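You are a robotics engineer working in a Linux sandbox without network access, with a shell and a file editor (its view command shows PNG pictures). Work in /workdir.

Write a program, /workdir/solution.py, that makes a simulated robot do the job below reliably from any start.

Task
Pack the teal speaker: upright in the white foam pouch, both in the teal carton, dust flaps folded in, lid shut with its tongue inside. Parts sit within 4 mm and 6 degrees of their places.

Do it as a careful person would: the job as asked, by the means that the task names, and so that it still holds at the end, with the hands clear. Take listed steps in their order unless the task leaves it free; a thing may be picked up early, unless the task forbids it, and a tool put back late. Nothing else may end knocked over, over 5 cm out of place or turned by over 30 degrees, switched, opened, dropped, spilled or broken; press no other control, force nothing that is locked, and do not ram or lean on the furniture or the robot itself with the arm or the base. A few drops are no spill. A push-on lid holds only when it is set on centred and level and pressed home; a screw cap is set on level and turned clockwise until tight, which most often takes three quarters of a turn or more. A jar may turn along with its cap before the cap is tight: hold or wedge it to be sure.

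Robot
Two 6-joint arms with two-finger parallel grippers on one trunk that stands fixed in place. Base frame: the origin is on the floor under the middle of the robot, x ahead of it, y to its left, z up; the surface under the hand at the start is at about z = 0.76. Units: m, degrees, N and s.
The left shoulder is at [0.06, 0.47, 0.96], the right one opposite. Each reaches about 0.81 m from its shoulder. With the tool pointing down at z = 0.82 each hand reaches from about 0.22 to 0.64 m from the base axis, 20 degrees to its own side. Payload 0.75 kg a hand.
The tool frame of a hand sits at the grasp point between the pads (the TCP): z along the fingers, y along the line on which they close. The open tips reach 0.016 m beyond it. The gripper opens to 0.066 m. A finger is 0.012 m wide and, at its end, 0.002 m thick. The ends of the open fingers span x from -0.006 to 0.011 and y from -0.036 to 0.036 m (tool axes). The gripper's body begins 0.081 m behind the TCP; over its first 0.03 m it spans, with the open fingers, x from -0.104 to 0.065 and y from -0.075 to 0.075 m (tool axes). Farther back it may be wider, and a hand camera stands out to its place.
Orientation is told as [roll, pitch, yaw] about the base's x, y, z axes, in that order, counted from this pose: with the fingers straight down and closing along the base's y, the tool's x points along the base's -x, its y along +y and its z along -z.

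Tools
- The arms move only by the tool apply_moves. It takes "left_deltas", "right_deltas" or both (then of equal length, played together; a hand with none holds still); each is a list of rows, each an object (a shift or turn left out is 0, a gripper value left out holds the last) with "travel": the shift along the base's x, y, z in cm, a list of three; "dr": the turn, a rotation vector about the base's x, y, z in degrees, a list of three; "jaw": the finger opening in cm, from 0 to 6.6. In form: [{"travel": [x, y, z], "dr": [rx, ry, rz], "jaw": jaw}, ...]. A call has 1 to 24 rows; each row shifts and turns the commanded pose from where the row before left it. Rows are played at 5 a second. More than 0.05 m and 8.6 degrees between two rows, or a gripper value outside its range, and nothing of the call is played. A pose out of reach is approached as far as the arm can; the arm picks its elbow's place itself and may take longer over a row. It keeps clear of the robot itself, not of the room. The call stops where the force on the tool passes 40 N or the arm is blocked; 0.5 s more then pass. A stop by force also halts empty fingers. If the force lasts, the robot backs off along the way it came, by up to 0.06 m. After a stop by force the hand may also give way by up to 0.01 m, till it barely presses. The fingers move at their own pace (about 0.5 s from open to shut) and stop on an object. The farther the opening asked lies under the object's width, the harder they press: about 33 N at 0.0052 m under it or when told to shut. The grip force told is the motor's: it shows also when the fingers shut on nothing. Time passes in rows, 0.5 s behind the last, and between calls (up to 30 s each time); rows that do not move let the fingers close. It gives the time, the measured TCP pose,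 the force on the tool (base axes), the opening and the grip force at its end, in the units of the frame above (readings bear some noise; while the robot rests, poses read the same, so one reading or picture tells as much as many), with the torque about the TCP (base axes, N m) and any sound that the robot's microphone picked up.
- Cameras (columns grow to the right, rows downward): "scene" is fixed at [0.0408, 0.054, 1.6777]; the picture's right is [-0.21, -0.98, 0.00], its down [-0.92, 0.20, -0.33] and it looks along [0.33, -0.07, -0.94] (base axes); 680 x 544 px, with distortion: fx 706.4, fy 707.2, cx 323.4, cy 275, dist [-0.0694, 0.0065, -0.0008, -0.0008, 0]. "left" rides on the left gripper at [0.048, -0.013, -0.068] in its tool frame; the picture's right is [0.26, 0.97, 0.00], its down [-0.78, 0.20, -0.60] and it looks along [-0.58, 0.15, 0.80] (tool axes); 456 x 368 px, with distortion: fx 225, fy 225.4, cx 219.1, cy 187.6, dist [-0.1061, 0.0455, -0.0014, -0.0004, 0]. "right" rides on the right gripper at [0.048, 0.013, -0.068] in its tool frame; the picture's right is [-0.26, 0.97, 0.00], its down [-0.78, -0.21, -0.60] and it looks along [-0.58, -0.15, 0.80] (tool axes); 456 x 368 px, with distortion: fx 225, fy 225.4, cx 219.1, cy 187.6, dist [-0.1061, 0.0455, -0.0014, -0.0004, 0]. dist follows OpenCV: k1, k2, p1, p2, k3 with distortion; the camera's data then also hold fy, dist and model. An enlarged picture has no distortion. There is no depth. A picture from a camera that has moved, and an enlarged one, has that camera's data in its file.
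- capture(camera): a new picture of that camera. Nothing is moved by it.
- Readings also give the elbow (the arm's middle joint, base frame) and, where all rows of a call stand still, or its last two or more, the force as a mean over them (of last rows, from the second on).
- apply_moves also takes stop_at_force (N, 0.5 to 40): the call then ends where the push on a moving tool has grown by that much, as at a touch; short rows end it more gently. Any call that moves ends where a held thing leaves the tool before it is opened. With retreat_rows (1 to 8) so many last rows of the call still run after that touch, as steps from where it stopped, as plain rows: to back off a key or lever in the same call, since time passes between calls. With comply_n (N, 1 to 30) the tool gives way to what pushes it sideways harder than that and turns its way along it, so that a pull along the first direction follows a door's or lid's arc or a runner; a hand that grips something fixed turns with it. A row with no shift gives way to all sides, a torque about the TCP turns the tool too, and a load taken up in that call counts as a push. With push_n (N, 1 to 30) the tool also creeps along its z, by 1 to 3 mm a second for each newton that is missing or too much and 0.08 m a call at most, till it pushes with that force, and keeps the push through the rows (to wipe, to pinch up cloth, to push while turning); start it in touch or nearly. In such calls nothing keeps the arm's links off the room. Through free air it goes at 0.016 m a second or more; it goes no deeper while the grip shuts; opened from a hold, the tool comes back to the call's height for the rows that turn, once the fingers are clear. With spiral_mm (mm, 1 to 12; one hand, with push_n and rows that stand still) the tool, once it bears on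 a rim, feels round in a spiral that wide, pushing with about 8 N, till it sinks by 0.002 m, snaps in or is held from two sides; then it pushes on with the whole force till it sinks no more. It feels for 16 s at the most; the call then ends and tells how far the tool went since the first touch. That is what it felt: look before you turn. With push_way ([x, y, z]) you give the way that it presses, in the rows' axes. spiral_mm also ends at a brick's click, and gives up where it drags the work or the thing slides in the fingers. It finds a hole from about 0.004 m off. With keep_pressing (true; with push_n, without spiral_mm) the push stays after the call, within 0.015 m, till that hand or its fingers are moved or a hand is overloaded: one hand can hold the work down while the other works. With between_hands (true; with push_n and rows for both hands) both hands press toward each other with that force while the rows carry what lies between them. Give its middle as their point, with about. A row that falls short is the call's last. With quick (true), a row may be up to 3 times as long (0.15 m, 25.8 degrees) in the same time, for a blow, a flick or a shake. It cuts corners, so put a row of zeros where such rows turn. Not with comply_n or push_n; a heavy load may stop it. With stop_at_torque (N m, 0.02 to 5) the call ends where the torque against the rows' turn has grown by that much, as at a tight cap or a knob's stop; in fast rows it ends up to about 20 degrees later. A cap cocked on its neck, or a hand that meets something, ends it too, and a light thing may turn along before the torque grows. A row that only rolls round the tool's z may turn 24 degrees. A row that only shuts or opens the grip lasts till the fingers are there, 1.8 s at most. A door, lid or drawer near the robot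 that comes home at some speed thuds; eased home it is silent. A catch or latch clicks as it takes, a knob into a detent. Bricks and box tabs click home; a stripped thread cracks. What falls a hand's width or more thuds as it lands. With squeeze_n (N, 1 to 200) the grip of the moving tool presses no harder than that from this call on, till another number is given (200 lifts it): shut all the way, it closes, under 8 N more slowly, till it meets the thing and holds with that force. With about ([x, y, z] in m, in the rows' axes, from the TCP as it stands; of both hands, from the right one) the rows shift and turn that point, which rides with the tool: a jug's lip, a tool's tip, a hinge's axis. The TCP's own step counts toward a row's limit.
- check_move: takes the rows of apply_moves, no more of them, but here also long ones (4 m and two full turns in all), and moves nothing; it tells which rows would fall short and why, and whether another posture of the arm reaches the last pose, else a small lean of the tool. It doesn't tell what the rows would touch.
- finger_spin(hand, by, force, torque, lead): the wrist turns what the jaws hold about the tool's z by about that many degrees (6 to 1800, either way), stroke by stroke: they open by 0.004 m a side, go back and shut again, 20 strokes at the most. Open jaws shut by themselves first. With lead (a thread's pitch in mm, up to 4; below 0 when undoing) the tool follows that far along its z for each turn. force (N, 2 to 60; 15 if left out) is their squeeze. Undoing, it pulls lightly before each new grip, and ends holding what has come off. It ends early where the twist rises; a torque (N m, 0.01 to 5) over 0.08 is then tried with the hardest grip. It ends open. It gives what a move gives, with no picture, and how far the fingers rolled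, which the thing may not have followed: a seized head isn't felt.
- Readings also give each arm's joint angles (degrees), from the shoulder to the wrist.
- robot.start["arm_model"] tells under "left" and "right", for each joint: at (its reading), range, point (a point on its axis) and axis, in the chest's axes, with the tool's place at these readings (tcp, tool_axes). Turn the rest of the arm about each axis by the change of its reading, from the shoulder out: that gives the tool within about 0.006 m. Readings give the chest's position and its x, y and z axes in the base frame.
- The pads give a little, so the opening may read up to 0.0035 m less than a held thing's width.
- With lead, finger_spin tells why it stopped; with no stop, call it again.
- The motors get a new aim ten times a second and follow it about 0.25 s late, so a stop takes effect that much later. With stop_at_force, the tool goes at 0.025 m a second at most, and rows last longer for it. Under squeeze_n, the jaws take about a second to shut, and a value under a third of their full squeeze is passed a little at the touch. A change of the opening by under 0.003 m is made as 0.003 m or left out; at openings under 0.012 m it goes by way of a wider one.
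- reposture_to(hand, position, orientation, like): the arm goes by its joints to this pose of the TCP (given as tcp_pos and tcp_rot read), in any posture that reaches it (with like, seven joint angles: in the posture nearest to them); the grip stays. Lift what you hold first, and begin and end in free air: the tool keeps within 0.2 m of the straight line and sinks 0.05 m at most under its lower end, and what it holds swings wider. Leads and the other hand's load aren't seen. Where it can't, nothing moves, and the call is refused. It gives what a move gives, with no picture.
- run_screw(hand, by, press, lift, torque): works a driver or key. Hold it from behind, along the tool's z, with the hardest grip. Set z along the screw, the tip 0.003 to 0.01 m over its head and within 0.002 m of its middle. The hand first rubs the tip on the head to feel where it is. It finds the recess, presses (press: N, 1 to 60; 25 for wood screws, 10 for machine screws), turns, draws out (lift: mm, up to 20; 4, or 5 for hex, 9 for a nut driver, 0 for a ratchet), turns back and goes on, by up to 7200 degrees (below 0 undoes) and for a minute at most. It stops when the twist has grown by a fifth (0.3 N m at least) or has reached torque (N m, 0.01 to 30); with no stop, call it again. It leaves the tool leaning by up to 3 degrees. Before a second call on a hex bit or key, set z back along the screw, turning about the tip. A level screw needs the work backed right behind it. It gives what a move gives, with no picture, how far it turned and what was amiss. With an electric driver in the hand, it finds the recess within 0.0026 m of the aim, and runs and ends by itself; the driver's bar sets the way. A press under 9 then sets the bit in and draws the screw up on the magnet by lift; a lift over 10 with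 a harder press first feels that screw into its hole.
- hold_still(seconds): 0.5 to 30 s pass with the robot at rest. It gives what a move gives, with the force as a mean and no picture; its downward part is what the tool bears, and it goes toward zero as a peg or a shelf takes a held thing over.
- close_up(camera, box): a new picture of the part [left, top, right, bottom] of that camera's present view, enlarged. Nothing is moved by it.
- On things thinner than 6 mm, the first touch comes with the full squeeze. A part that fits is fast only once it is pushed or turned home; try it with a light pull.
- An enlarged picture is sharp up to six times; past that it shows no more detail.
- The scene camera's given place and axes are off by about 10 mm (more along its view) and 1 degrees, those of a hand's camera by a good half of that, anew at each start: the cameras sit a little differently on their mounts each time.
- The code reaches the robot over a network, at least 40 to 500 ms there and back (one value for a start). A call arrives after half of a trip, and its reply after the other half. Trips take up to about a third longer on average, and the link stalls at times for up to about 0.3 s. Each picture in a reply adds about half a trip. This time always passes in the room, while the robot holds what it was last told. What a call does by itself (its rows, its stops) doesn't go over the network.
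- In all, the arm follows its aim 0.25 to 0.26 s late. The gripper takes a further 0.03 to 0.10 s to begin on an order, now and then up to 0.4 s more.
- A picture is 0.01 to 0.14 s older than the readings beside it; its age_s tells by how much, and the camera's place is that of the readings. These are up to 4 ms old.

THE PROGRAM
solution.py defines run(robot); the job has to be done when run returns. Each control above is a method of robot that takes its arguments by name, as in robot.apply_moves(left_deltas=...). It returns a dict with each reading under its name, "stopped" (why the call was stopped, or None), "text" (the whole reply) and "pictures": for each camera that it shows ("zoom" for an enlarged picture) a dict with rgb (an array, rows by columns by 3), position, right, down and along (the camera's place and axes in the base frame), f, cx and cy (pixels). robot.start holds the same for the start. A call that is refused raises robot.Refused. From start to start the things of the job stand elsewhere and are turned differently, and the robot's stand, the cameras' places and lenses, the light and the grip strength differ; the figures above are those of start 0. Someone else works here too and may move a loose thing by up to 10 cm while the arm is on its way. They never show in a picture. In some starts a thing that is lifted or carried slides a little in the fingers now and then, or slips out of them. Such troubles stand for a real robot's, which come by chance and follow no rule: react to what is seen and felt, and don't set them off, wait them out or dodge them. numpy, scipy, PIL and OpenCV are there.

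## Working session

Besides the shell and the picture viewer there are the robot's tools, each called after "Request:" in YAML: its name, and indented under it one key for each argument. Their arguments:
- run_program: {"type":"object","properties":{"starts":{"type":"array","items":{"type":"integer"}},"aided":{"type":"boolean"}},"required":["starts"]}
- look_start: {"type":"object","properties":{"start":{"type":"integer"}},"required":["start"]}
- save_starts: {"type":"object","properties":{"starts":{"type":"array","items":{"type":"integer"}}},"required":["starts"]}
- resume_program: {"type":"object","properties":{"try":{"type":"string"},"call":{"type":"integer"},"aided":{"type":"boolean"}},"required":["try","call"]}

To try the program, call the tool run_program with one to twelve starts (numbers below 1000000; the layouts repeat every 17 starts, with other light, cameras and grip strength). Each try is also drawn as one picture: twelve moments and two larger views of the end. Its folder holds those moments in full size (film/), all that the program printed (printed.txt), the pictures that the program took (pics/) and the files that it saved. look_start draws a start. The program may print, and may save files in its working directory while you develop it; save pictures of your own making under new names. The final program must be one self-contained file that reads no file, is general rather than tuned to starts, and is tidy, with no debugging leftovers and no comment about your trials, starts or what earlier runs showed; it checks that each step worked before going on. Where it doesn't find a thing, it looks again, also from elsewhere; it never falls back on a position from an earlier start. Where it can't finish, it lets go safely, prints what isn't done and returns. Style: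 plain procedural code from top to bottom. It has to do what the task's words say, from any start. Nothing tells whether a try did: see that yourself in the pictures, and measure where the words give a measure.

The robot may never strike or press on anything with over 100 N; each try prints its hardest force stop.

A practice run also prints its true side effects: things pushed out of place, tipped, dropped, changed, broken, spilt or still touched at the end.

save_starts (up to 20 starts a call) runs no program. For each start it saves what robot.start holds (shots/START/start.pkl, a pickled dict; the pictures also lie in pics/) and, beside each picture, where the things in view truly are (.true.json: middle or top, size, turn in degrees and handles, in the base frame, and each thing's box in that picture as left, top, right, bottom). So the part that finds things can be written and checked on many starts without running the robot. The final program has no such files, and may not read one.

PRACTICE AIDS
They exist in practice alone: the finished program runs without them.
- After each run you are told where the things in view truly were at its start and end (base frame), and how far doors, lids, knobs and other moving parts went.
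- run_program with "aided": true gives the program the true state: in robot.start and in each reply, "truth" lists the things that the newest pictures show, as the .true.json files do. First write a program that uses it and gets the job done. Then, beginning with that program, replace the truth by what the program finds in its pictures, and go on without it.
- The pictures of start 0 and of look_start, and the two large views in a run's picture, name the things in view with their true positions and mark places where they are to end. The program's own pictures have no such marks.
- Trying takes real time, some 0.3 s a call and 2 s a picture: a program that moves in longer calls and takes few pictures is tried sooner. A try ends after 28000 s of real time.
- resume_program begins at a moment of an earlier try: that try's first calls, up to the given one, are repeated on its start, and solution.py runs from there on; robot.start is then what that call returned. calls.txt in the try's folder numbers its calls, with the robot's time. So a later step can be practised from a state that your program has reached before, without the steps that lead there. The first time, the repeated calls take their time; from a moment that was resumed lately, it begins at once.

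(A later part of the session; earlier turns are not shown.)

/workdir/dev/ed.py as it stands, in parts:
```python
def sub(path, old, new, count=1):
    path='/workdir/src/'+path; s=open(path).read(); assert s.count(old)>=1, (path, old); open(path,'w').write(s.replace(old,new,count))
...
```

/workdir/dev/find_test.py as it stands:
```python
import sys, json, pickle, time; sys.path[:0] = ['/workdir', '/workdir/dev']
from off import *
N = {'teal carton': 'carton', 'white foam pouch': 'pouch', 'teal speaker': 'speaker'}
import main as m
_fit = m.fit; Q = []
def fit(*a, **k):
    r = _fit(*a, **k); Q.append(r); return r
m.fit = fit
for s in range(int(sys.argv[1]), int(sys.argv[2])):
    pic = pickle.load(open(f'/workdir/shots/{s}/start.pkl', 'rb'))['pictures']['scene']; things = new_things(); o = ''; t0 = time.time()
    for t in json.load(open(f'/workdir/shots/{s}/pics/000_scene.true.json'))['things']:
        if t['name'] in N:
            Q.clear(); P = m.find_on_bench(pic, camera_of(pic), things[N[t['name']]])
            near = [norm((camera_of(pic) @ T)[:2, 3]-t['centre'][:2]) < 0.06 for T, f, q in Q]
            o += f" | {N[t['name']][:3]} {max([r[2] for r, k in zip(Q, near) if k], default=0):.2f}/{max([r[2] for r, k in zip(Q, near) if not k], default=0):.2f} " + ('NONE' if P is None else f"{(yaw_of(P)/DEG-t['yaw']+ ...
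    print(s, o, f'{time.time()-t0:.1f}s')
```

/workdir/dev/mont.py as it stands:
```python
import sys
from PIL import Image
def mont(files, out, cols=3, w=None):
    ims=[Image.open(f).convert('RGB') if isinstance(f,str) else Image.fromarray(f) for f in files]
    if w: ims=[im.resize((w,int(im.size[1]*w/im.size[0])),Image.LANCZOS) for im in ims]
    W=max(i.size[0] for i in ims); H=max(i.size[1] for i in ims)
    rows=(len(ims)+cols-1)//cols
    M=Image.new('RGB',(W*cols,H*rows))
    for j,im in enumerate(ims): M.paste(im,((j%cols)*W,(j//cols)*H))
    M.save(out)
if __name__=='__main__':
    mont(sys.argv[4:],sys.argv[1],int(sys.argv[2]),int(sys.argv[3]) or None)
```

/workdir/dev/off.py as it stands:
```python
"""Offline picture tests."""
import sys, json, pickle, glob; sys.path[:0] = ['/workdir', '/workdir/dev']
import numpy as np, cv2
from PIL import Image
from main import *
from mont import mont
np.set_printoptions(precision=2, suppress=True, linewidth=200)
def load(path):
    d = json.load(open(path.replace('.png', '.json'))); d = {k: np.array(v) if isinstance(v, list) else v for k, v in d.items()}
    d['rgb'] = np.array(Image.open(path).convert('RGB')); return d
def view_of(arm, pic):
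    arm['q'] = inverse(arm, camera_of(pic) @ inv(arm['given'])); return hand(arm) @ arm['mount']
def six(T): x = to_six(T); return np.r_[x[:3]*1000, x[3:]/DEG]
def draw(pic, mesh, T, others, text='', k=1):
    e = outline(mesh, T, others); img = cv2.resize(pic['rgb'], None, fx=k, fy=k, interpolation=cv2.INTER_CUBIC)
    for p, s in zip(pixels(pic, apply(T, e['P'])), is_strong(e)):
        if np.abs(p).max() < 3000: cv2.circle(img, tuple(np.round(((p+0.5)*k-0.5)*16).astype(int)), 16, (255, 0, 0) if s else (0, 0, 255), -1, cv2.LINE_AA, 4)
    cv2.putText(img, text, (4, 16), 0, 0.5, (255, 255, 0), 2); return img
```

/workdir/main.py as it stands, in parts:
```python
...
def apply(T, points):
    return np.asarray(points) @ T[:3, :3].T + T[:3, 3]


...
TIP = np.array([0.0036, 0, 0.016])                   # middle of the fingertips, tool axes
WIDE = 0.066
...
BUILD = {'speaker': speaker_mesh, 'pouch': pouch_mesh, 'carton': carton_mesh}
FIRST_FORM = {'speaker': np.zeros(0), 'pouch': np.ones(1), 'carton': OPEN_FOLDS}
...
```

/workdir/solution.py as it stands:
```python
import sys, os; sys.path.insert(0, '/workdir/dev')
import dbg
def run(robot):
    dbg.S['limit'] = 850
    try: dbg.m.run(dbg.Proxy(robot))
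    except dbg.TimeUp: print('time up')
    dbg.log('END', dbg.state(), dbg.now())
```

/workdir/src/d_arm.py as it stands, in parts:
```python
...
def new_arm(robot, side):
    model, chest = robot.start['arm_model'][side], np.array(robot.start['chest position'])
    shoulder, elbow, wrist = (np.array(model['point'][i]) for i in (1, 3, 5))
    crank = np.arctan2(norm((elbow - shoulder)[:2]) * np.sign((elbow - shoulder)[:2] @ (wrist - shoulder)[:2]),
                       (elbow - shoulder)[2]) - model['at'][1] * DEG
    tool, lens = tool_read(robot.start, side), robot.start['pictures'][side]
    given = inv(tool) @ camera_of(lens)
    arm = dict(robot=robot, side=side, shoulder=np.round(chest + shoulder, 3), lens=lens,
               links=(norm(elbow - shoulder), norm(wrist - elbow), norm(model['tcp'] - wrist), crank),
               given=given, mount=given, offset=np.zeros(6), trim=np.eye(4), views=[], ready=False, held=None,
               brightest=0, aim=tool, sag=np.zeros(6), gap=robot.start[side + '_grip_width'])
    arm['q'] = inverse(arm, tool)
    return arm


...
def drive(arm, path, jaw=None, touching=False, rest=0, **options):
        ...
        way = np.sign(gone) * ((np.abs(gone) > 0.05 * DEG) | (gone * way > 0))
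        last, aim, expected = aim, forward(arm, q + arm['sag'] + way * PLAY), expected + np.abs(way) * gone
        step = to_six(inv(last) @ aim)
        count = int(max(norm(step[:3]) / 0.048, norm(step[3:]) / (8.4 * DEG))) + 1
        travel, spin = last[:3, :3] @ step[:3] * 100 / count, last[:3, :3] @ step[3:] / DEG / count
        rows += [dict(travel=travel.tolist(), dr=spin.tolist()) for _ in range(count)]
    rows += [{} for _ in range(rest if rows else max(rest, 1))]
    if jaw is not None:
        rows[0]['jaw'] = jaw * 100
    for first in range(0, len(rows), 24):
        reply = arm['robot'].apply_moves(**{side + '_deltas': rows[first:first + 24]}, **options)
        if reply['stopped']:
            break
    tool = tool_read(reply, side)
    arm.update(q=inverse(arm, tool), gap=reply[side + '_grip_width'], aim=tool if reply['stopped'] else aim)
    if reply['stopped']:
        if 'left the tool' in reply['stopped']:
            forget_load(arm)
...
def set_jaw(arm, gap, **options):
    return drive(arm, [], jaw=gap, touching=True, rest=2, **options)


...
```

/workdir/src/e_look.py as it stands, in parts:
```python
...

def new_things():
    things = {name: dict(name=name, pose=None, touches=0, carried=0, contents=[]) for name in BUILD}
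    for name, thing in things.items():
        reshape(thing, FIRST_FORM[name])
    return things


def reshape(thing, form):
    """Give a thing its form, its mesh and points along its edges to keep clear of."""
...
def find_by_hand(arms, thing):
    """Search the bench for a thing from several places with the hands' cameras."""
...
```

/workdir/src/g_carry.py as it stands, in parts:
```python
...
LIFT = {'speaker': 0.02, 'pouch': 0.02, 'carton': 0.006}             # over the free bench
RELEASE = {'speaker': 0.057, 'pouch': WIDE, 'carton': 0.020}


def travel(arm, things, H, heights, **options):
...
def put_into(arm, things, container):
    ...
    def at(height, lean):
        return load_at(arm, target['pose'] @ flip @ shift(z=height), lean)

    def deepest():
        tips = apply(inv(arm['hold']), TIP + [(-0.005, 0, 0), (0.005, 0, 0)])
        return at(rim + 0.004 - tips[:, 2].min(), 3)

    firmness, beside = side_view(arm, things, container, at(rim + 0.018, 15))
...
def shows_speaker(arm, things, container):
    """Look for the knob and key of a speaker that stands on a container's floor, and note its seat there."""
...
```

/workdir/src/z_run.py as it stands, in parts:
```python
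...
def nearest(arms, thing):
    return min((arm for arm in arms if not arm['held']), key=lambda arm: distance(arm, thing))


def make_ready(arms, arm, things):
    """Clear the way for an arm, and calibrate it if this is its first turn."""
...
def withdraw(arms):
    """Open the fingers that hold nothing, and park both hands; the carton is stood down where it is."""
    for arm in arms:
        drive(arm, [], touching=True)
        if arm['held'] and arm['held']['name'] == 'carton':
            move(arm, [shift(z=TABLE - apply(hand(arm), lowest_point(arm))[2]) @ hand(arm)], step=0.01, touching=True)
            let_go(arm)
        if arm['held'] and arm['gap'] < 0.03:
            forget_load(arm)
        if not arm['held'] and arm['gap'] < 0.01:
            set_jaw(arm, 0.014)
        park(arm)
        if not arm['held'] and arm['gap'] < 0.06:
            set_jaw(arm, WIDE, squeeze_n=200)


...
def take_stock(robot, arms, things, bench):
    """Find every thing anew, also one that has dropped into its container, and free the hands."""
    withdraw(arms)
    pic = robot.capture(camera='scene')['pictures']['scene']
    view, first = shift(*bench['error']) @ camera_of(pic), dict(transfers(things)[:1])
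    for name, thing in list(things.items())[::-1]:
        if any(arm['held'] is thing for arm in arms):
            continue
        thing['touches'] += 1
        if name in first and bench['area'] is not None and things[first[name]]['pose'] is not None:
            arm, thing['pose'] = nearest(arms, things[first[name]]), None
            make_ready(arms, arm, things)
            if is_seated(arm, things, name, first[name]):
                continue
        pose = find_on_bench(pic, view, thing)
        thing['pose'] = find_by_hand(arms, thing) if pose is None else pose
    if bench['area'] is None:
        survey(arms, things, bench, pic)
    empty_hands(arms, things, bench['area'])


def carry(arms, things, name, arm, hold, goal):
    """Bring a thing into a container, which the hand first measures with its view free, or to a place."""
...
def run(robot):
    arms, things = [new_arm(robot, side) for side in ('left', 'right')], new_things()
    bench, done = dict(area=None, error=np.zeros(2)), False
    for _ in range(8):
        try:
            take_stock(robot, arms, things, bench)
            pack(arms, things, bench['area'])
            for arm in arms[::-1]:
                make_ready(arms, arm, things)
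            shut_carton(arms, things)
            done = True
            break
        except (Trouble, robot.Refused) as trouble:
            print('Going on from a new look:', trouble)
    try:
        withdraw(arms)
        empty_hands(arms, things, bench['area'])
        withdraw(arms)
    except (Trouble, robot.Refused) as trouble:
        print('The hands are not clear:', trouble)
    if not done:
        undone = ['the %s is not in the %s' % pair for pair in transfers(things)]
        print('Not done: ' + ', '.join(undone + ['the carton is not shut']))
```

```bash
cd /workdir && cat dev/ed.py && python3 - <<'EOF'
import sys; sys.path.insert(0,'dev')
from ed import *
sub('g_carry.py', """        tips = apply(inv(arm['hold']), TIP + [(-0.005, 0, 0), (0.005, 0, 0)])
        return at(rim + 0.004 - tips[:, 2].min(), 3)
""", """        tips = apply(inv(arm['hold']), TIP + [(-0.005, 0, 0), (0.005, 0, 0)])
        return at(rim + OVER_RIM[container] - tips[:, 2].min(), 3)
""")
sub('g_carry.py', """RELEASE = {'speaker': 0.057, 'pouch': WIDE, 'carton': 0.020}
""", """RELEASE = {'speaker': 0.057, 'pouch': WIDE, 'carton': 0.020}
OVER_RIM = {'pouch': 0.004, 'carton': 0.0075}                        # fingers that open lower would wedge
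""")
sub('d_arm.py', """        rows[0]['jaw'] = jaw * 100
""", """        rows[0]['jaw'], arm['shut'] = jaw * 100, jaw == 0
""")
sub('d_arm.py', "brightest=0, aim=tool,", "shut=False, brightest=0, aim=tool,")
sub('z_run.py', """        if not arm['held'] and arm['gap'] < 0.01:
            set_jaw(arm, 0.014)
""", """        if arm['shut'] and not arm['held']:
            set_jaw(arm, min(arm['gap'] + 0.014, WIDE))
""")
sub('e_look.py', """def new_things():
    things = {name: dict(name=name, pose=None, touches=0, carried=0, contents=[]) for name in BUILD}
    for name, thing in things.items():
        reshape(thing, FIRST_FORM[name])
    return things
""", """def new_thing(name):
    thing = dict(name=name, pose=None, touches=0, carried=0, contents=[])
    reshape(thing, FIRST_FORM[name])
    return thing
""")
sub('z_run.py', """    arms, things = [new_arm(robot, side) for side in ('left', 'right')], new_things()
""", """    arms, things = [new_arm(robot, side) for side in ('left', 'right')], {name: new_thing(name) for name in BUILD}
""")
sub('z_run.py', """    for name, thing in list(things.items())[::-1]:
        if any(arm['held'] is thing for arm in arms):
            continue
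""", """    for name in ('carton', 'pouch', 'speaker'):
        thing = things.get(name)
        if thing is None or any(arm['held'] is thing for arm in arms):
            continue
""")
sub('z_run.py', """        thing['pose'] = find_by_hand(arms, thing) if pose is None else pose
""", """        thing['pose'] = find_by_hand(arms, thing) if pose is None else pose
        if name == 'pouch' and thing['contents']:
            arm = nearest(arms, thing)
            make_ready(arms, arm, things)
            if not shows_speaker(arm, things, name):
                thing['contents'], things['speaker'] = [], new_thing('speaker')
""")
EOF
grep -n "new_things" -r dev/*.py src | cut -c1-140; sh dev/build.sh; cat dev/build.sh; timeout 500 python3 dev/mock.py 2 | tail -5
```

```text
def sub(path, old, new, count=1):
    path='/workdir/src/'+path; s=open(path).read(); assert s.count(old)>=1, (path, old); open(path,'w').write(s.replace(old,new,count))
def between(path, a, b, new):
    path='/workdir/src/'+path; s=open(path).read(); i=s.index(a); j=s.index(b,i+1) if b else len(s); open(path,'w').write(s[:i]+new+s[j:])
dev/find_test.py:10:    pic = pickle.load(open(f'/workdir/shots/{s}/start.pkl', 'rb'))['pictures']['scene']; things = new_things(); o = ''; 
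dev/main_042.py:642:def new_things():
dev/main_042.py:1573:    arms, things = [new_arm(robot, side) for side in ('left', 'right')], new_things()
dev/main_053.py:650:def new_things():
dev/main_053.py:1614:    arms, things = [new_arm(robot, side) for side in ('left', 'right')], new_things()
dev/main_054.py:650:def new_things():
dev/main_054.py:1613:    arms, things = [new_arm(robot, side) for side in ('left', 'right')], new_things()
dev/main_old.py:563:def new_things():
dev/main_old.py:1140:    arms, things = [new_arm(robot, side) for side in ('left', 'right')], new_things()
dev/plan_test.py:8:    things = new_things()
#!/bin/sh
cat /workdir/src/*.py > /workdir/main.py
2 t=381 calls=219 ['carton falls -4 into None', 'speaker falls -4 into None', 'speaker falls 21 into pouch', 'pouch falls -4 into None', 'carton falls -0 into None', 'pouch falls 52 into carton'] spe [-0.3, -0.5, 4.0, -179.6] pou [0.4, -0.5, 4.0, -0.1] folds [ 0.  0.  0. 88.]
```

```bash
cd /workdir && sed -i 's/things = new_things()/things = {n: new_thing(n) for n in BUILD}/' dev/find_test.py dev/plan_test.py && ls runs/054_start24 | grep -v "^fit_\|^ck_"; ls runs/054_start24/pics | tail -3; ls runs/054_start24/film | tail -4; cp main.py solution.py; cp main.py dev/main_055.py
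```

```text
calls.txt
dbg.txt
film
film.png
pics
printed.txt
solution.py
203_zoom.png
218_zoom.json
218_zoom.png
08_219s.png
09_261s.png
10_329s.png
11_381s.png
```

Request:
run_program:
  starts: [34,35,36,37,42,43]

```text
start 34: the program ran to its end; ended at 417 s after 195 calls; force stops 0; side effects: none; picture: runs/055_start34/film.png
truly, at the start (base frame, m): teal carton middle [0.386, 0.155, 0.819], turned -56.0 degrees; white foam pouch middle [0.435, -0.034, 0.805], turned 177.0 degrees; teal speaker middle [0.297, -0.122, 0.808], turned 43.0 degrees; tongue of the teal carton middle [0.32, 0.111, 0.926], turned to 100.0 degrees (shut 90.0, open 0.0); teal carton lid middle [0.337, 0.122, 0.899], turned to 140.1 degrees (shut 0.0, open 90.0); right teal dust flap middle [0.347, 0.21, 0.889], turned to 132.0 degrees (shut 0.0, open 90.0); left teal dust flap middle [0.422, 0.098, 0.889], turned to 132.0 degrees (shut 0.0, open 90.0); volume knob middle [0.554, 0.083, 0.85], turned to 60.0 degrees (shut 0.0, open 120.0); power key middle [0.557, 0.056, 0.846], slid to -0.0 (shut 0.0, open 0.002); left dust flap middle [0.623, 0.156, 0.894], turned to 90.0 degrees (shut 0.0, open 90.0); portable speaker middle [0.555, 0.059, 0.802], turned -86.0 degrees; tuck flap middle [0.653, 0.213, 0.952], turned to 12.0 degrees (shut 90.0, open 0.0); right dust flap middle [0.621, 0.268, 0.894], turned to 90.0 degrees (shut 0.0, open 90.0); power key middle [0.562, -0.064, 0.846], slid to -0.0 (shut 0.0, open 0.002); volume knob middle [0.563, -0.037, 0.85], turned to 60.0 degrees (shut 0.0, open 120.0); carrying strap middle [0.558, 0.014, 0.809], turned to -0.0 degrees (shut 0.0, open 180.0)
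truly, at the end (base frame, m): teal carton middle [0.349, 0.136, 0.819], turned 7.0 degrees; white foam pouch middle [0.35, 0.138, 0.809], turned 7.0 degrees; teal speaker middle [0.348, 0.137, 0.816], turned -173.0 degrees; check scale tare button middle [0.274, -0.435, 0.779], slid to -0.0 (shut 0.0, open 0.002); check scale middle [0.36, -0.38, 0.769], turned -90.0 degrees; tongue of the teal carton middle [0.346, 0.168, 0.872], turned to 88.8 degrees (shut 90.0, open 0.0); teal carton lid middle [0.35, 0.135, 0.879], turned to 1.1 degrees (shut 0.0, open 90.0); right teal dust flap middle [0.311, 0.13, 0.877], turned to 0.8 degrees (shut 0.0, open 90.0); left teal dust flap middle [0.388, 0.139, 0.877], turned to 0.8 degrees (shut 0.0, open 90.0); right dust flap middle [0.621, 0.268, 0.894], turned to 90.0 degrees (shut 0.0, open 90.0)
truly, parts that move: tongue of the teal carton turns from 90 (shut) to 0 (open) degrees: 100 at the start, 19.5 to 110 on the way, 88.8 at the end; teal carton lid turns from 0 (shut) to 90 (open) degrees: 140.1 at the start, -0 to 142.5 on the way, 1.1 at the end; right teal dust flap turns from 0 (shut) to 90 (open) degrees: 132 at the start, -0 to 132.1 on the way, 0.8 at the end; left teal dust flap turns from 0 (shut) to 90 (open) degrees: 132 at the start, -0 to 132 on the way, 0.8 at the end; volume knob turns from 0 (shut) to 120 (open) degrees: 60 at the start, 60 to 60 on the way, 60 at the end; power key slides from 0 (shut) to 2 (open) mm: -0 at the start, -0 to -0 on the way, -0 at the end; left dust flap turns from 0 (shut) to 90 (open) degrees: 90 at the start, 90 to 90 on the way, 90 at the end; tuck flap turns from 90 (shut) to 0 (open) degrees: 12 at the start, 12 to 12 on the way, 12 at the end

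start 35: the program ran to its end; ended at 1107 s after 595 calls; force stops 0; side effects: none; picture: runs/055_start35/film.png
truly, at the start (base frame, m): teal carton middle [0.46, 0.149, 0.819], turned -169.0 degrees; white foam pouch middle [0.416, -0.03, 0.805], turned 156.0 degrees; teal speaker middle [0.42, -0.175, 0.808], turned -88.0 degrees; left teal dust flap middle [0.394, 0.138, 0.889], turned to 132.0 degrees (shut 0.0, open 90.0); tongue of the teal carton middle [0.444, 0.227, 0.926], turned to 100.0 degrees (shut 90.0, open 0.0); teal carton lid middle [0.448, 0.208, 0.899], turned to 140.1 degrees (shut 0.0, open 90.0); right teal dust flap middle [0.525, 0.165, 0.889], turned to 132.0 degrees (shut 0.0, open 90.0); volume knob middle [0.654, 0.033, 0.85], turned to 60.0 degrees (shut 0.0, open 120.0); power key middle [0.657, 0.006, 0.846], slid to -0.0 (shut 0.0, open 0.002); portable speaker middle [0.655, 0.008, 0.802], turned -86.0 degrees; left dust flap middle [0.723, 0.106, 0.894], turned to 90.0 degrees (shut 0.0, open 90.0); right dust flap middle [0.721, 0.218, 0.894], turned to 90.0 degrees (shut 0.0, open 90.0); carrying strap middle [0.658, -0.036, 0.809], turned to -0.0 degrees (shut 0.0, open 180.0); tuck flap middle [0.753, 0.162, 0.952], turned to 12.0 degrees (shut 90.0, open 0.0); volume knob middle [0.663, -0.087, 0.85], turned to 60.0 degrees (shut 0.0, open 120.0); carton lid middle [0.755, 0.162, 0.911], turned to 90.0 degrees (shut 0.0, open 90.0)
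truly, at the end (base frame, m): teal carton middle [0.383, 0.166, 0.819], turned 3.0 degrees; white foam pouch middle [0.378, 0.168, 0.809], turned 3.0 degrees; teal speaker middle [0.379, 0.169, 0.816], turned -177.0 degrees; check scale tare button middle [0.374, -0.485, 0.779], slid to -0.0 (shut 0.0, open 0.002); check scale middle [0.46, -0.43, 0.769], turned -90.0 degrees; tongue of the teal carton middle [0.381, 0.193, 0.916], turned to 52.5 degrees (shut 90.0, open 0.0); right teal dust flap middle [0.344, 0.162, 0.878], turned to 6.4 degrees (shut 0.0, open 90.0); teal carton lid middle [0.383, 0.158, 0.898], turned to 36.6 degrees (shut 0.0, open 90.0); left teal dust flap middle [0.421, 0.166, 0.878], turned to 6.4 degrees (shut 0.0, open 90.0)
truly, parts that move: left teal dust flap turns from 0 (shut) to 90 (open) degrees: 132 at the start, -0 to 132.2 on the way, 6.4 at the end; tongue of the teal carton turns from 90 (shut) to 0 (open) degrees: 100 at the start, 19.3 to 100.1 on the way, 52.5 at the end; teal carton lid turns from 0 (shut) to 90 (open) degrees: 140.1 at the start, 16.1 to 154.7 on the way, 36.6 at the end; right teal dust flap turns from 0 (shut) to 90 (open) degrees: 132 at the start, -0 to 170 on the way, 6.4 at the end; volume knob turns from 0 (shut) to 120 (open) degrees: 60 at the start, 60 to 60 on the way, 60 at the end; power key slides from 0 (shut) to 2 (open) mm: -0 at the start, -0 to -0 on the way, -0 at the end; left dust flap turns from 0 (shut) to 90 (open) degrees: 90 at the start, 90 to 90 on the way, 90 at the end; right dust flap turns from 0 (shut) to 90 (open) degrees: 90 at the start, 90 to 90 on the way, 90 at the end
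Going on from a new look: the pouch has moved in the fingers
Going on from a new look: the left arm was stopped: stopped in row 24 (left hand): the held thing left the tool; the commanded pose is now the measured one
Going on from a new look: the lid was not raised
Going on from a new look: the tongue does not bend in
Going on from a new look: the tongue does not bend in
Going on from a new look: the tongue does not bend in
Going on from a new look: the tongue does not bend in
Going on from a new look: the tongue does not bend in
Not done: the carton is not shut

start 36: the program ran to its end; ended at 502 s after 239 calls; force stops 0; side effects: none; picture: runs/055_start36/film.png
truly, at the start (base frame, m): teal carton middle [0.35, -0.005, 0.819], turned 48.0 degrees; white foam pouch middle [0.447, -0.164, 0.805], turned 30.0 degrees; teal speaker middle [0.473, 0.044, 0.808], turned -103.0 degrees; left teal dust flap middle [0.396, 0.044, 0.889], turned to 132.0 degrees (shut 0.0, open 90.0); teal carton lid middle [0.394, -0.044, 0.899], turned to 140.1 degrees (shut 0.0, open 90.0); tongue of the teal carton middle [0.409, -0.058, 0.926], turned to 100.0 degrees (shut 90.0, open 0.0); right teal dust flap middle [0.306, -0.056, 0.889], turned to 132.0 degrees (shut 0.0, open 90.0); right dust flap middle [0.621, 0.118, 0.894], turned to 90.0 degrees (shut 0.0, open 90.0); tuck flap middle [0.653, 0.063, 0.952], turned to 12.0 degrees (shut 90.0, open 0.0); volume knob middle [0.554, -0.067, 0.85], turned to 60.0 degrees (shut 0.0, open 120.0); left dust flap middle [0.623, 0.006, 0.894], turned to 90.0 degrees (shut 0.0, open 90.0); carton lid middle [0.655, 0.063, 0.911], turned to 90.0 degrees (shut 0.0, open 90.0); power key middle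 [0.557, -0.094, 0.846], slid to -0.0 (shut 0.0, open 0.002); speaker carton middle [0.621, 0.062, 0.819], turned 91.0 degrees; portable speaker middle [0.555, -0.091, 0.802], turned -86.0 degrees; right dust flap middle [0.695, 0.125, 0.894], turned to 90.0 degrees (shut 0.0, open 90.0)
truly, at the end (base frame, m): teal carton middle [0.344, 0.134, 0.819], turned 4.0 degrees; teal speaker middle [0.341, 0.137, 0.816], turned 4.0 degrees; check scale middle [0.36, -0.53, 0.769], turned -90.0 degrees; check scale tare button middle [0.274, -0.585, 0.779], slid to -0.0 (shut 0.0, open 0.002); tongue of the teal carton middle [0.342, 0.166, 0.871], turned to 88.1 degrees (shut 90.0, open 0.0); volume knob middle [0.565, -0.307, 0.85], turned to 60.0 degrees (shut 0.0, open 120.0); portable speaker middle [0.565, -0.331, 0.802], turned -87.0 degrees; teal carton lid middle [0.344, 0.132, 0.878], turned to 0.3 degrees (shut 0.0, open 90.0); left teal dust flap middle [0.383, 0.134, 0.877], turned to 0.7 degrees (shut 0.0, open 90.0); power key middle [0.562, -0.214, 0.846], slid to -0.0 (shut 0.0, open 0.002); scrap of tape middle [0.583, 0.323, 0.76], turned -48.0 degrees
truly, parts that move: left teal dust flap turns from 0 (shut) to 90 (open) degrees: 132 at the start, 0.4 to 132 on the way, 0.7 at the end; teal carton lid turns from 0 (shut) to 90 (open) degrees: 140.1 at the start, -0 to 144.4 on the way, 0.3 at the end; tongue of the teal carton turns from 90 (shut) to 0 (open) degrees: 100 at the start, 18.3 to 109.6 on the way, 88.1 at the end; right teal dust flap turns from 0 (shut) to 90 (open) degrees: 132 at the start, -0 to 132.1 on the way, 0.7 at the end; right dust flap turns from 0 (shut) to 90 (open) degrees: 90 at the start, 90 to 90 on the way, 90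 at the end; tuck flap turns from 90 (shut) to 0 (open) degrees: 12 at the start, 12 to 12 on the way, 12 at the end; volume knob turns from 0 (shut) to 120 (open) degrees: 60 at the start, 60 to 60 on the way, 60 at the end; left dust flap turns from 0 (shut) to 90 (open) degrees: 90 at the start, 90 to 90 on the way, 90 at the end

start 37: the program ran to its end; ended at 383 s after 176 calls; force stops 0; side effects: none; picture: runs/055_start37/film.png
truly, at the start (base frame, m): teal carton middle [0.371, 0.135, 0.819], turned 3.0 degrees; white foam pouch middle [0.44, -0.2, 0.805], turned 123.0 degrees; teal speaker middle [0.32, -0.077, 0.808], turned 30.0 degrees; tongue of the teal carton middle [0.375, 0.056, 0.926], turned to 100.0 degrees (shut 90.0, open 0.0); right teal dust flap middle [0.304, 0.13, 0.889], turned to 132.0 degrees (shut 0.0, open 90.0); teal carton lid middle [0.374, 0.076, 0.899], turned to 140.1 degrees (shut 0.0, open 90.0); left teal dust flap middle [0.438, 0.137, 0.889], turned to 132.0 degrees (shut 0.0, open 90.0); volume knob middle [0.554, 0.033, 0.85], turned to 60.0 degrees (shut 0.0, open 120.0); power key middle [0.557, 0.006, 0.846], slid to -0.0 (shut 0.0, open 0.002); left dust flap middle [0.623, 0.106, 0.894], turned to 90.0 degrees (shut 0.0, open 90.0); portable speaker middle [0.555, 0.009, 0.802], turned -86.0 degrees; power key middle [0.562, -0.114, 0.846], slid to -0.0 (shut 0.0, open 0.002); volume knob middle [0.563, -0.087, 0.85], turned to 60.0 degrees (shut 0.0, open 120.0); carrying strap middle [0.558, -0.036, 0.809], turned to -0.0 degrees (shut 0.0, open 180.0); tuck flap middle [0.653, 0.163, 0.952], turned to 12.0 degrees (shut 90.0, open 0.0); volume knob middle [0.565, -0.207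, 0.85], turned to 60.0 degrees (shut 0.0, open 120.0)
truly, at the end (base frame, m): teal carton middle [0.371, 0.136, 0.819], turned 2.0 degrees; white foam pouch middle [0.374, 0.138, 0.809], turned -178.0 degrees; teal speaker middle [0.374, 0.138, 0.816], turned -178.0 degrees; check scale tare button middle [0.274, -0.485, 0.779], slid to -0.0 (shut 0.0, open 0.002); check scale middle [0.36, -0.43, 0.769], turned -90.0 degrees; tongue of the teal carton middle [0.37, 0.169, 0.87], turned to 87.8 degrees (shut 90.0, open 0.0); right teal dust flap middle [0.332, 0.133, 0.877], turned to 0.6 degrees (shut 0.0, open 90.0); scrap of tape middle [0.583, 0.423, 0.76], turned -48.0 degrees; teal carton lid middle [0.371, 0.135, 0.878], turned to 0.0 degrees (shut 0.0, open 90.0); left teal dust flap middle [0.409, 0.136, 0.877], turned to 0.6 degrees (shut 0.0, open 90.0); power key middle [0.567, -0.234, 0.846], slid to -0.0 (shut 0.0, open 0.002); volume knob middle [0.565, -0.207, 0.85], turned to 60.0 degrees (shut 0.0, open 120.0)
truly, parts that move: tongue of the teal carton turns from 90 (shut) to 0 (open) degrees: 100 at the start, 17.2 to 100 on the way, 87.8 at the end; right teal dust flap turns from 0 (shut) to 90 (open) degrees: 132 at the start, -0 to 132 on the way, 0.6 at the end; teal carton lid turns from 0 (shut) to 90 (open) degrees: 140.1 at the start, -0 to 142 on the way, 0 at the end; left teal dust flap turns from 0 (shut) to 90 (open) degrees: 132 at the start, -0 to 132 on the way, 0.6 at the end; volume knob turns from 0 (shut) to 120 (open) degrees: 60 at the start, 60 to 60 on the way, 60 at the end; power key slides from 0 (shut) to 2 (open) mm: -0 at the start, -0 to -0 on the way, -0 at the end; left dust flap turns from 0 (shut)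 to 90 (open) degrees: 90 at the start, 90 to 90 on the way, 90 at the end; volume knob turns from 0 (shut) to 120 (open) degrees: 60 at the start, 60 to 60 on the way, 60 at the end

start 42: the program ran to its end; ended at 428 s after 191 calls; force stops 0; side effects: none; picture: runs/055_start42/film.png
truly, at the start (base frame, m): teal carton middle [0.42, 0.173, 0.819], turned -47.0 degrees; white foam pouch middle [0.443, -0.155, 0.805], turned -137.0 degrees; teal speaker middle [0.395, -0.016, 0.808], turned -81.0 degrees; tongue of the teal carton middle [0.362, 0.119, 0.926], turned to 100.0 degrees (shut 90.0, open 0.0); teal carton lid middle [0.376, 0.132, 0.899], turned to 140.1 degrees (shut 0.0, open 90.0); right teal dust flap middle [0.373, 0.221, 0.889], turned to 132.0 degrees (shut 0.0, open 90.0); left teal dust flap middle [0.464, 0.122, 0.889], turned to 132.0 degrees (shut 0.0, open 90.0); volume knob middle [0.563, -0.087, 0.85], turned to 60.0 degrees (shut 0.0, open 120.0); power key middle [0.562, -0.114, 0.846], slid to -0.0 (shut 0.0, open 0.002); power key middle [0.557, 0.006, 0.846], slid to -0.0 (shut 0.0, open 0.002); volume knob middle [0.565, -0.207, 0.85], turned to 60.0 degrees (shut 0.0, open 120.0); volume knob middle [0.554, 0.033, 0.85], turned to 60.0 degrees (shut 0.0, open 120.0); carrying strap middle [0.555, -0.156, 0.809], turned to -0.0 degrees (shut 0.0, open 180.0); portable speaker middle [0.56, -0.112, 0.802], turned -96.0 degrees; carrying strap middle [0.558, -0.036, 0.809], turned to -0.0 degrees (shut 0.0, open 180.0); power key middle [0.567, -0.234, 0.846], slid to -0.0 (shut 0.0, open 0.002)
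truly, at the end (base frame, m): teal carton middle [0.354, 0.136, 0.819], turned 4.0 degrees; white foam pouch middle [0.353, 0.137, 0.809], turned 4.0 degrees; teal speaker middle [0.353, 0.136, 0.816], turned 4.0 degrees; check scale tare button middle [0.274, -0.485, 0.779], slid to -0.0 (shut 0.0, open 0.002); check scale middle [0.36, -0.43, 0.769], turned -90.0 degrees; tongue of the teal carton middle [0.352, 0.168, 0.87], turned to 87.8 degrees (shut 90.0, open 0.0); teal carton lid middle [0.354, 0.134, 0.878], turned to 0.0 degrees (shut 0.0, open 90.0); right teal dust flap middle [0.316, 0.131, 0.877], turned to 0.6 degrees (shut 0.0, open 90.0); left teal dust flap middle [0.393, 0.137, 0.877], turned to 0.6 degrees (shut 0.0, open 90.0); scrap of tape middle [0.583, 0.423, 0.76], turned -48.0 degrees; power key middle [0.567, -0.234, 0.846], slid to -0.0 (shut 0.0, open 0.002); volume knob middle [0.565, -0.207, 0.85], turned to 60.0 degrees (shut 0.0, open 120.0)
truly, parts that move: tongue of the teal carton turns from 90 (shut) to 0 (open) degrees: 100 at the start, 16.3 to 100.1 on the way, 87.8 at the end; teal carton lid turns from 0 (shut) to 90 (open) degrees: 140.1 at the start, -0 to 142.8 on the way, 0 at the end; right teal dust flap turns from 0 (shut) to 90 (open) degrees: 132 at the start, -0 to 132.1 on the way, 0.6 at the end; left teal dust flap turns from 0 (shut) to 90 (open) degrees: 132 at the start, -0 to 132 on the way, 0.6 at the end; volume knob turns from 0 (shut) to 120 (open) degrees: 60 at the start, 60 to 60 on the way, 60 at the end; power key slides from 0 (shut) to 2 (open) mm: -0 at the start, -0 to -0 on the way, -0 at the end; volume knob turns from 0 (shut) to 120 (open) degrees: 60 at the start, 60 to 60 on the way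, 60 at the end; volume knob turns from 0 (shut) to 120 (open) degrees: 60 at the start, 60 to 60 on the way, 60 at the end

start 43: the program ran to its end; ended at 405 s after 224 calls; force stops 0; side effects: teal speaker is still touched; pouch is still touched; picture: runs/055_start43/film.png
truly, at the start (base frame, m): teal carton middle [0.438, 0.075, 0.819], turned 129.0 degrees; white foam pouch middle [0.405, -0.138, 0.805], turned 91.0 degrees; teal speaker middle [0.296, -0.077, 0.808], turned -166.0 degrees; right teal dust flap middle [0.482, 0.024, 0.889], turned to 132.0 degrees (shut 0.0, open 90.0); volume knob middle [0.563, -0.137, 0.85], turned to 60.0 degrees (shut 0.0, open 120.0); power key middle [0.562, -0.164, 0.846], slid to -0.0 (shut 0.0, open 0.002); volume knob middle [0.565, -0.257, 0.85], turned to 60.0 degrees (shut 0.0, open 120.0); power key middle [0.557, -0.044, 0.846], slid to -0.0 (shut 0.0, open 0.002); power key middle [0.567, -0.284, 0.846], slid to -0.0 (shut 0.0, open 0.002); carrying strap middle [0.555, -0.206, 0.809], turned to -0.0 degrees (shut 0.0, open 180.0); left teal dust flap middle [0.398, 0.129, 0.889], turned to 132.0 degrees (shut 0.0, open 90.0); volume knob middle [0.554, -0.017, 0.85], turned to 60.0 degrees (shut 0.0, open 120.0); portable speaker middle [0.56, -0.162, 0.802], turned -96.0 degrees; carrying strap middle [0.558, -0.086, 0.809], turned to -0.0 degrees (shut 0.0, open 180.0); teal carton lid middle [0.485, 0.112, 0.899], turned to 140.1 degrees (shut 0.0, open 90.0); tongue of the teal carton middle [0.5, 0.124, 0.926], turned to 100.0 degrees (shut 90.0, open 0.0)
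truly, at the end (base frame, m): teal carton middle [0.335, 0.125, 0.819], turned 6.0 degrees; white foam pouch middle [0.287, 0.481, 0.995], turned 179.0 degrees; teal speaker middle [0.286, 0.483, 1.009], turned -1.0 degrees; check scale tare button middle [0.274, -0.535, 0.779], slid to -0.0 (shut 0.0, open 0.002); check scale middle [0.36, -0.48, 0.769], turned -90.0 degrees; power key middle [0.567, -0.284, 0.846], slid to -0.0 (shut 0.0, open 0.002); right teal dust flap middle [0.268, 0.117, 0.889], turned to 132.1 degrees (shut 0.0, open 90.0); left teal dust flap middle [0.402, 0.13, 0.889], turned to 132.1 degrees (shut 0.0, open 90.0); volume knob middle [0.565, -0.257, 0.85], turned to 60.0 degrees (shut 0.0, open 120.0); portable speaker middle [0.565, -0.282, 0.802], turned -87.0 degrees; scrap of tape middle [0.583, 0.373, 0.76], turned -48.0 degrees
truly, parts that move: right teal dust flap turns from 0 (shut) to 90 (open) degrees: 132 at the start, 132 to 132.1 on the way, 132.1 at the end; volume knob turns from 0 (shut) to 120 (open) degrees: 60 at the start, 60 to 60 on the way, 60 at the end; power key slides from 0 (shut) to 2 (open) mm: -0 at the start, -0 to -0 on the way, -0 at the end; volume knob turns from 0 (shut) to 120 (open) degrees: 60 at the start, 60 to 60 on the way, 60 at the end; carrying strap turns from 0 (shut) to 180 (open) degrees: -0 at the start, -0 to -0 on the way, -0 at the end; left teal dust flap turns from 0 (shut) to 90 (open) degrees: 132 at the start, 132 to 132.1 on the way, 132.1 at the end; volume knob turns from 0 (shut) to 120 (open) degrees: 60 at the start, 60 to 60 on the way, 60 at the end; carrying strap turns from 0 (shut) to 180 (open) degrees: -0 at the start, -0 to -0 on the way, -0 at the end
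Going on from a new look: the pouch has moved in the fingers
Going on from a new look: the pouch is not where it was seen before
Going on from a new look: the carton is not where it was seen before
Going on from a new look: the carton is not where it was seen before
Going on from a new look: the carton is not where it was seen before
Going on from a new look: the carton is not where it was seen before
Going on from a new look: the carton is not where it was seen before
Going on from a new look: the carton is not where it was seen before
Not done: the pouch is not in the carton, the carton is not shut
```

View /workdir/runs/055_start43/film.png

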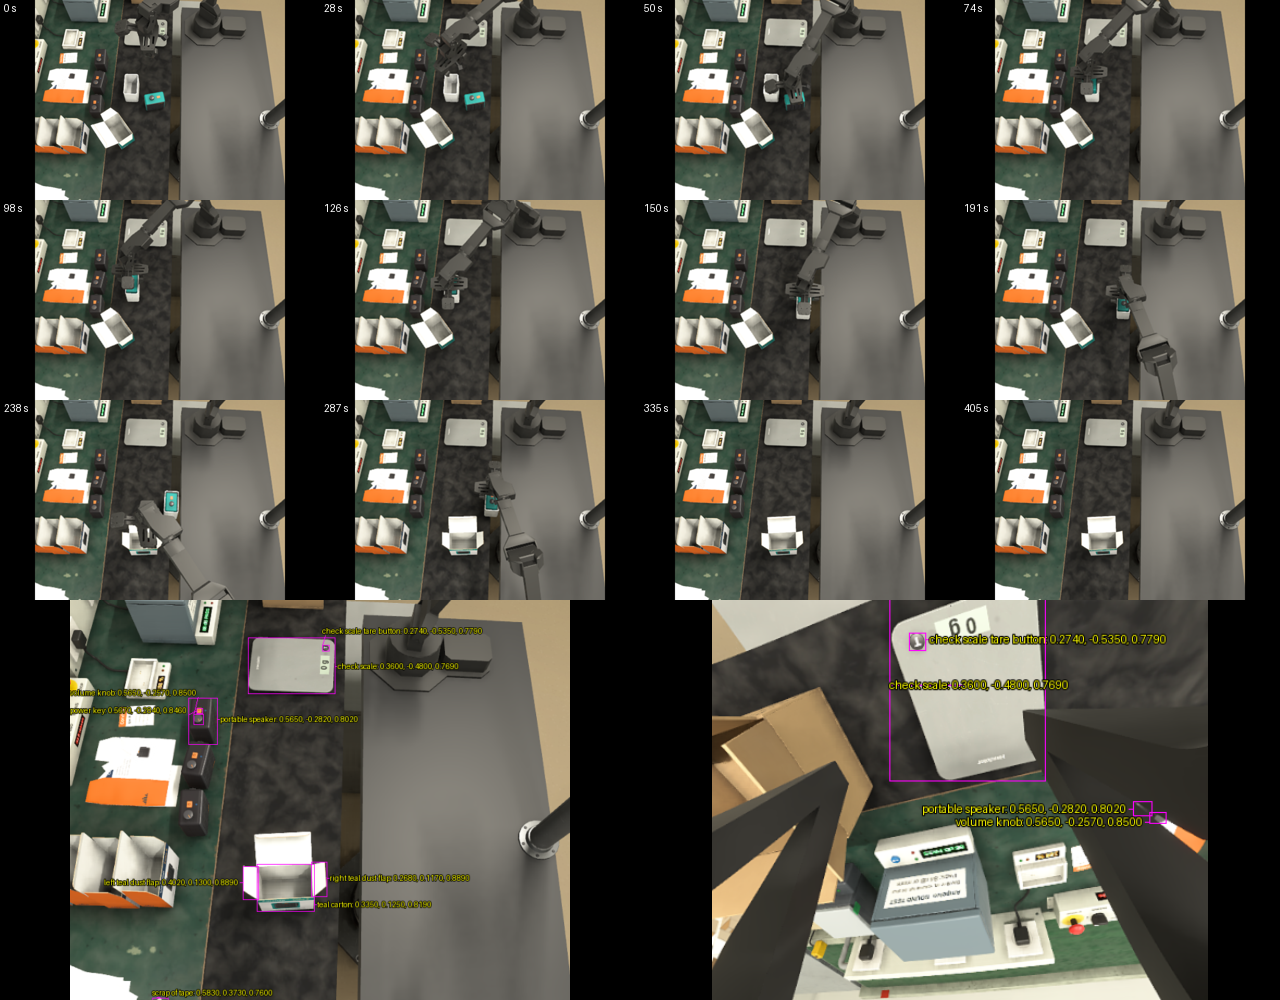

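```bash
cd /workdir; ls runs/055_start43/pics | grep png | tr '\n' ' '; echo; sed -n 100,150p runs/055_start43/calls.txt | cut -c1-150
```

```text
000_left.png 000_right.png 000_scene.png 006_scene.png 007_zoom.png 010_zoom.png 011_zoom.png 014_zoom.png 015_zoom.png 017_zoom.png 018_zoom.png 021_zoom.png 024_zoom.png 027_zoom.png 029_zoom.png 032_zoom.png 042_zoom.png 045_zoom.png 051_zoom.png 063_zoom.png 065_zoom.png 067_zoom.png 076_zoom.png 082_zoom.png 084_zoom.png 087_zoom.png 096_zoom.png 102_zoom.png 104_zoom.png 107_zoom.png 115_zoom.png 121_zoom.png 123_zoom.png 126_zoom.png 127_zoom.png 129_zoom.png 130_zoom.png 133_zoom.png 134_zoom.png 136_zoom.png 139_zoom.png 141_zoom.png 143_zoom.png 150_zoom.png 156_zoom.png 158_zoom.png 160_zoom.png 168_zoom.png 174_zoom.png 178_zoom.png 180_zoom.png 182_zoom.png 196_zoom.png 200_scene.png 204_zoom.png 209_zoom.png 210_zoom.png 214_scene.png 216_zoom.png 217_zoom.png 222_scene.png 224_zoom.png 225_zoom.png 229_scene.png 231_zoom.png 232_zoom.png 236_scene.png 238_zoom.png 239_zoom.png 243_scene.png 245_zoom.png 246_zoom.png 250_scene.png 252_zoom.png 253_zoom.png 
100 157.2 s apply_moves
101 157.3 s close_up
102 161.7 s apply_moves
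103 161.8 s close_up
104 162.4 s close_up
105 166.6 s apply_moves
106 166.8 s close_up
107 167.4 s close_up
108 171.3 s apply_moves
109 171.4 s close_up
110 172.1 s close_up
111 177.3 s apply_moves
112 177.5 s close_up
113 181.2 s apply_moves
114 181.4 s close_up
115 184.3 s apply_moves
116 184.4 s close_up
117 186.6 s apply_moves
118 186.7 s close_up
119 188.2 s apply_moves
120 189.8 s apply_moves
121 191.3 s apply_moves
122 192.8 s apply_moves
123 195.3 s apply_moves
124 195.5 s close_up
125 197.3 s apply_moves
126 198.6 s apply_moves
127 200.3 s apply_moves
128 202.6 s apply_moves
129 202.8 s close_up
130 205.4 s apply_moves
131 205.6 s close_up
132 208.0 s apply_moves
133 208.2 s close_up
134 209.7 s apply_moves
135 211.1 s apply_moves
136 213.4 s apply_moves
137 214.7 s apply_moves
138 220.2 s apply_moves
139 221.1 s apply_moves
140 221.3 s close_up
141 222.9 s apply_moves
142 224.2 s apply_moves
143 225.9 s apply_moves
144 228.4 s apply_moves
145 228.6 s close_up
146 234.4 s apply_moves
147 237.9 s apply_moves
148 238.1 s close_up
149 242.5 s apply_moves
150 242.7 s close_up
```

```bash
cd /workdir && python3 dev/mont.py /tmp/m.png 3 420 runs/055_start43/pics/{182,196,204,209,210,216}_zoom.png; sed -n 150,185p runs/055_start43/calls.txt | cut -c1-150 | tr '\n' ';'
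```

```text
150 242.7 s close_up;151 244.8 s apply_moves;152 245.0 s close_up;153 246.7 s apply_moves;154 248.3 s apply_moves;155 249.4 s apply_moves;156 250.6 s apply_moves;157 251.9 s apply_moves;158 252.9 s apply_moves;159 254.0 s apply_moves;160 255.2 s apply_moves;161 256.7 s apply_moves;162 258.2 s apply_moves;163 263.9 s apply_moves;164 264.1 s close_up;165 265.2 s apply_moves;166 269.1 s apply_moves;167 270.0 s apply_moves;168 270.2 s capture;169 284.1 s apply_moves;170 286.8 s apply_moves;171 286.9 s close_up;172 289.4 s apply_moves;173 290.8 s apply_moves;174 292.4 s apply_moves;175 294.7 s apply_moves;176 294.9 s close_up;177 295.3 s close_up;178 296.5 s apply_moves;179 300.2 s apply_moves;180 301.0 s apply_moves;181 301.2 s capture;182 312.8 s apply_moves;183 313.0 s close_up;184 313.4 s close_up;185 314.6 s apply_moves;
```

View /tmp/m.png

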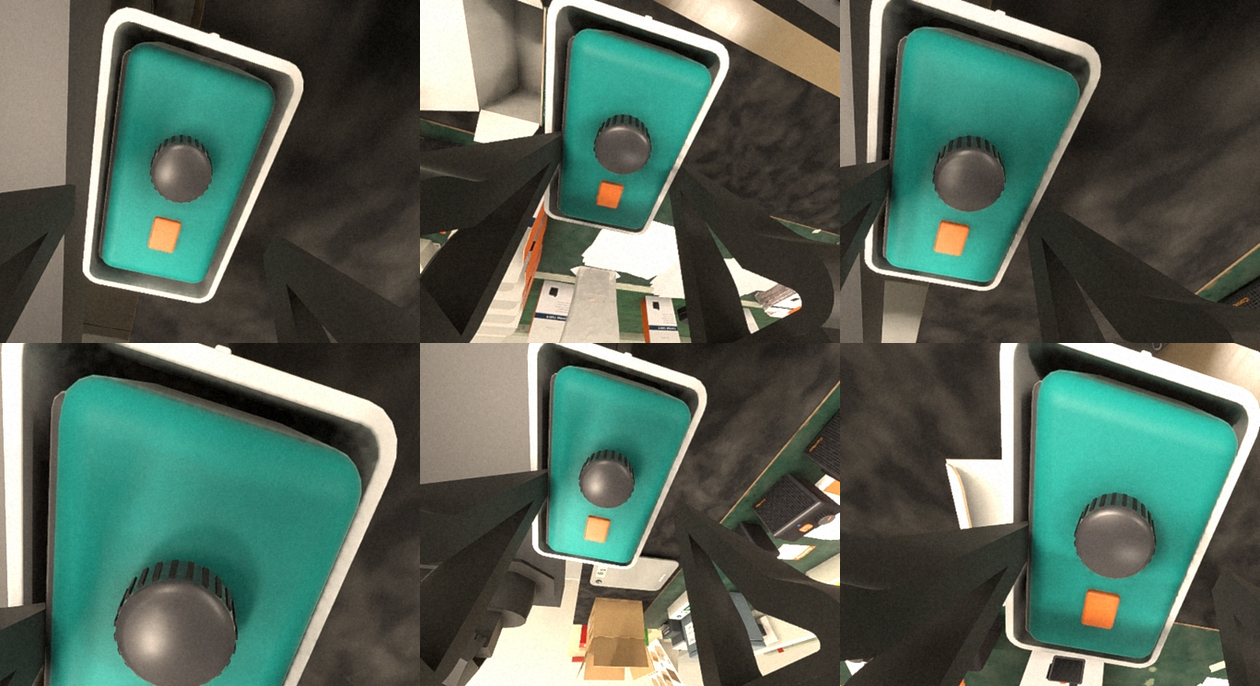

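View /workdir/runs/055_start35/film.png

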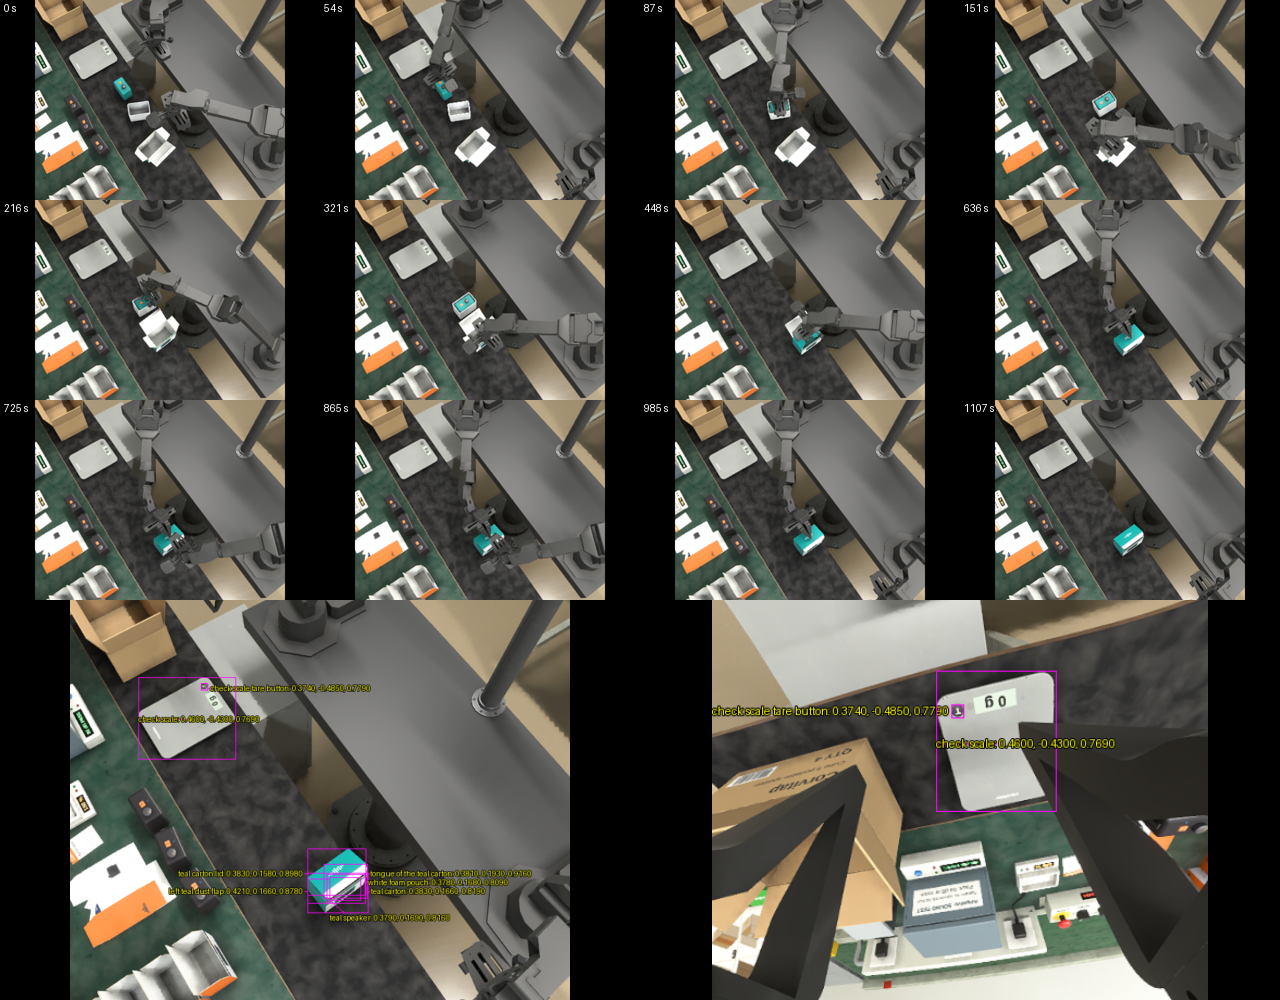

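```bash
cd /workdir && ls runs/055_start35/pics | grep png | tr '\n' ' ' | sed 's/_zoom.png//g'; echo; grep -n "capture\|hold" runs/055_start35/calls.txt | tr '\n' ';'
```

```text
000_left.png 000_right.png 000_scene.png 006_scene.png 007 010 011 014 015 017 018 022 024 027 029 032 041 043 055 067 071 074 082 088 091 093 094 097 098 100 101 104 106 109 111 126 131 134 137 140 153 155 178 180 184 190_scene.png 199_scene.png 201 205 208 210 230 235 237 241 243 254 256 267 278 288 292 304 319 323_scene.png 325 340 344 361 369 371 373 382 384 386 394 396 398 408_scene.png 410_left.png 414 417 422 424 432 434 437 445 447 449 457 459 461 471_scene.png 473 476 482 484 492 494 496 504 506 508 516 519 521 530_scene.png 532 535 540 542 551 553 555 563 565 567 575 577 579 589_scene.png 591 594 599 601 610 612 614 622 624 626 634 636 638 
5:5 7.6 s capture;160:160 259.7 s capture;168:168 286.7 s capture;283:283 489.6 s capture;363:363 644.7 s capture;365:365 672.4 s capture;423:423 777.6 s capture;480:480 885.8 s capture;537:537 995.8 s capture;
```

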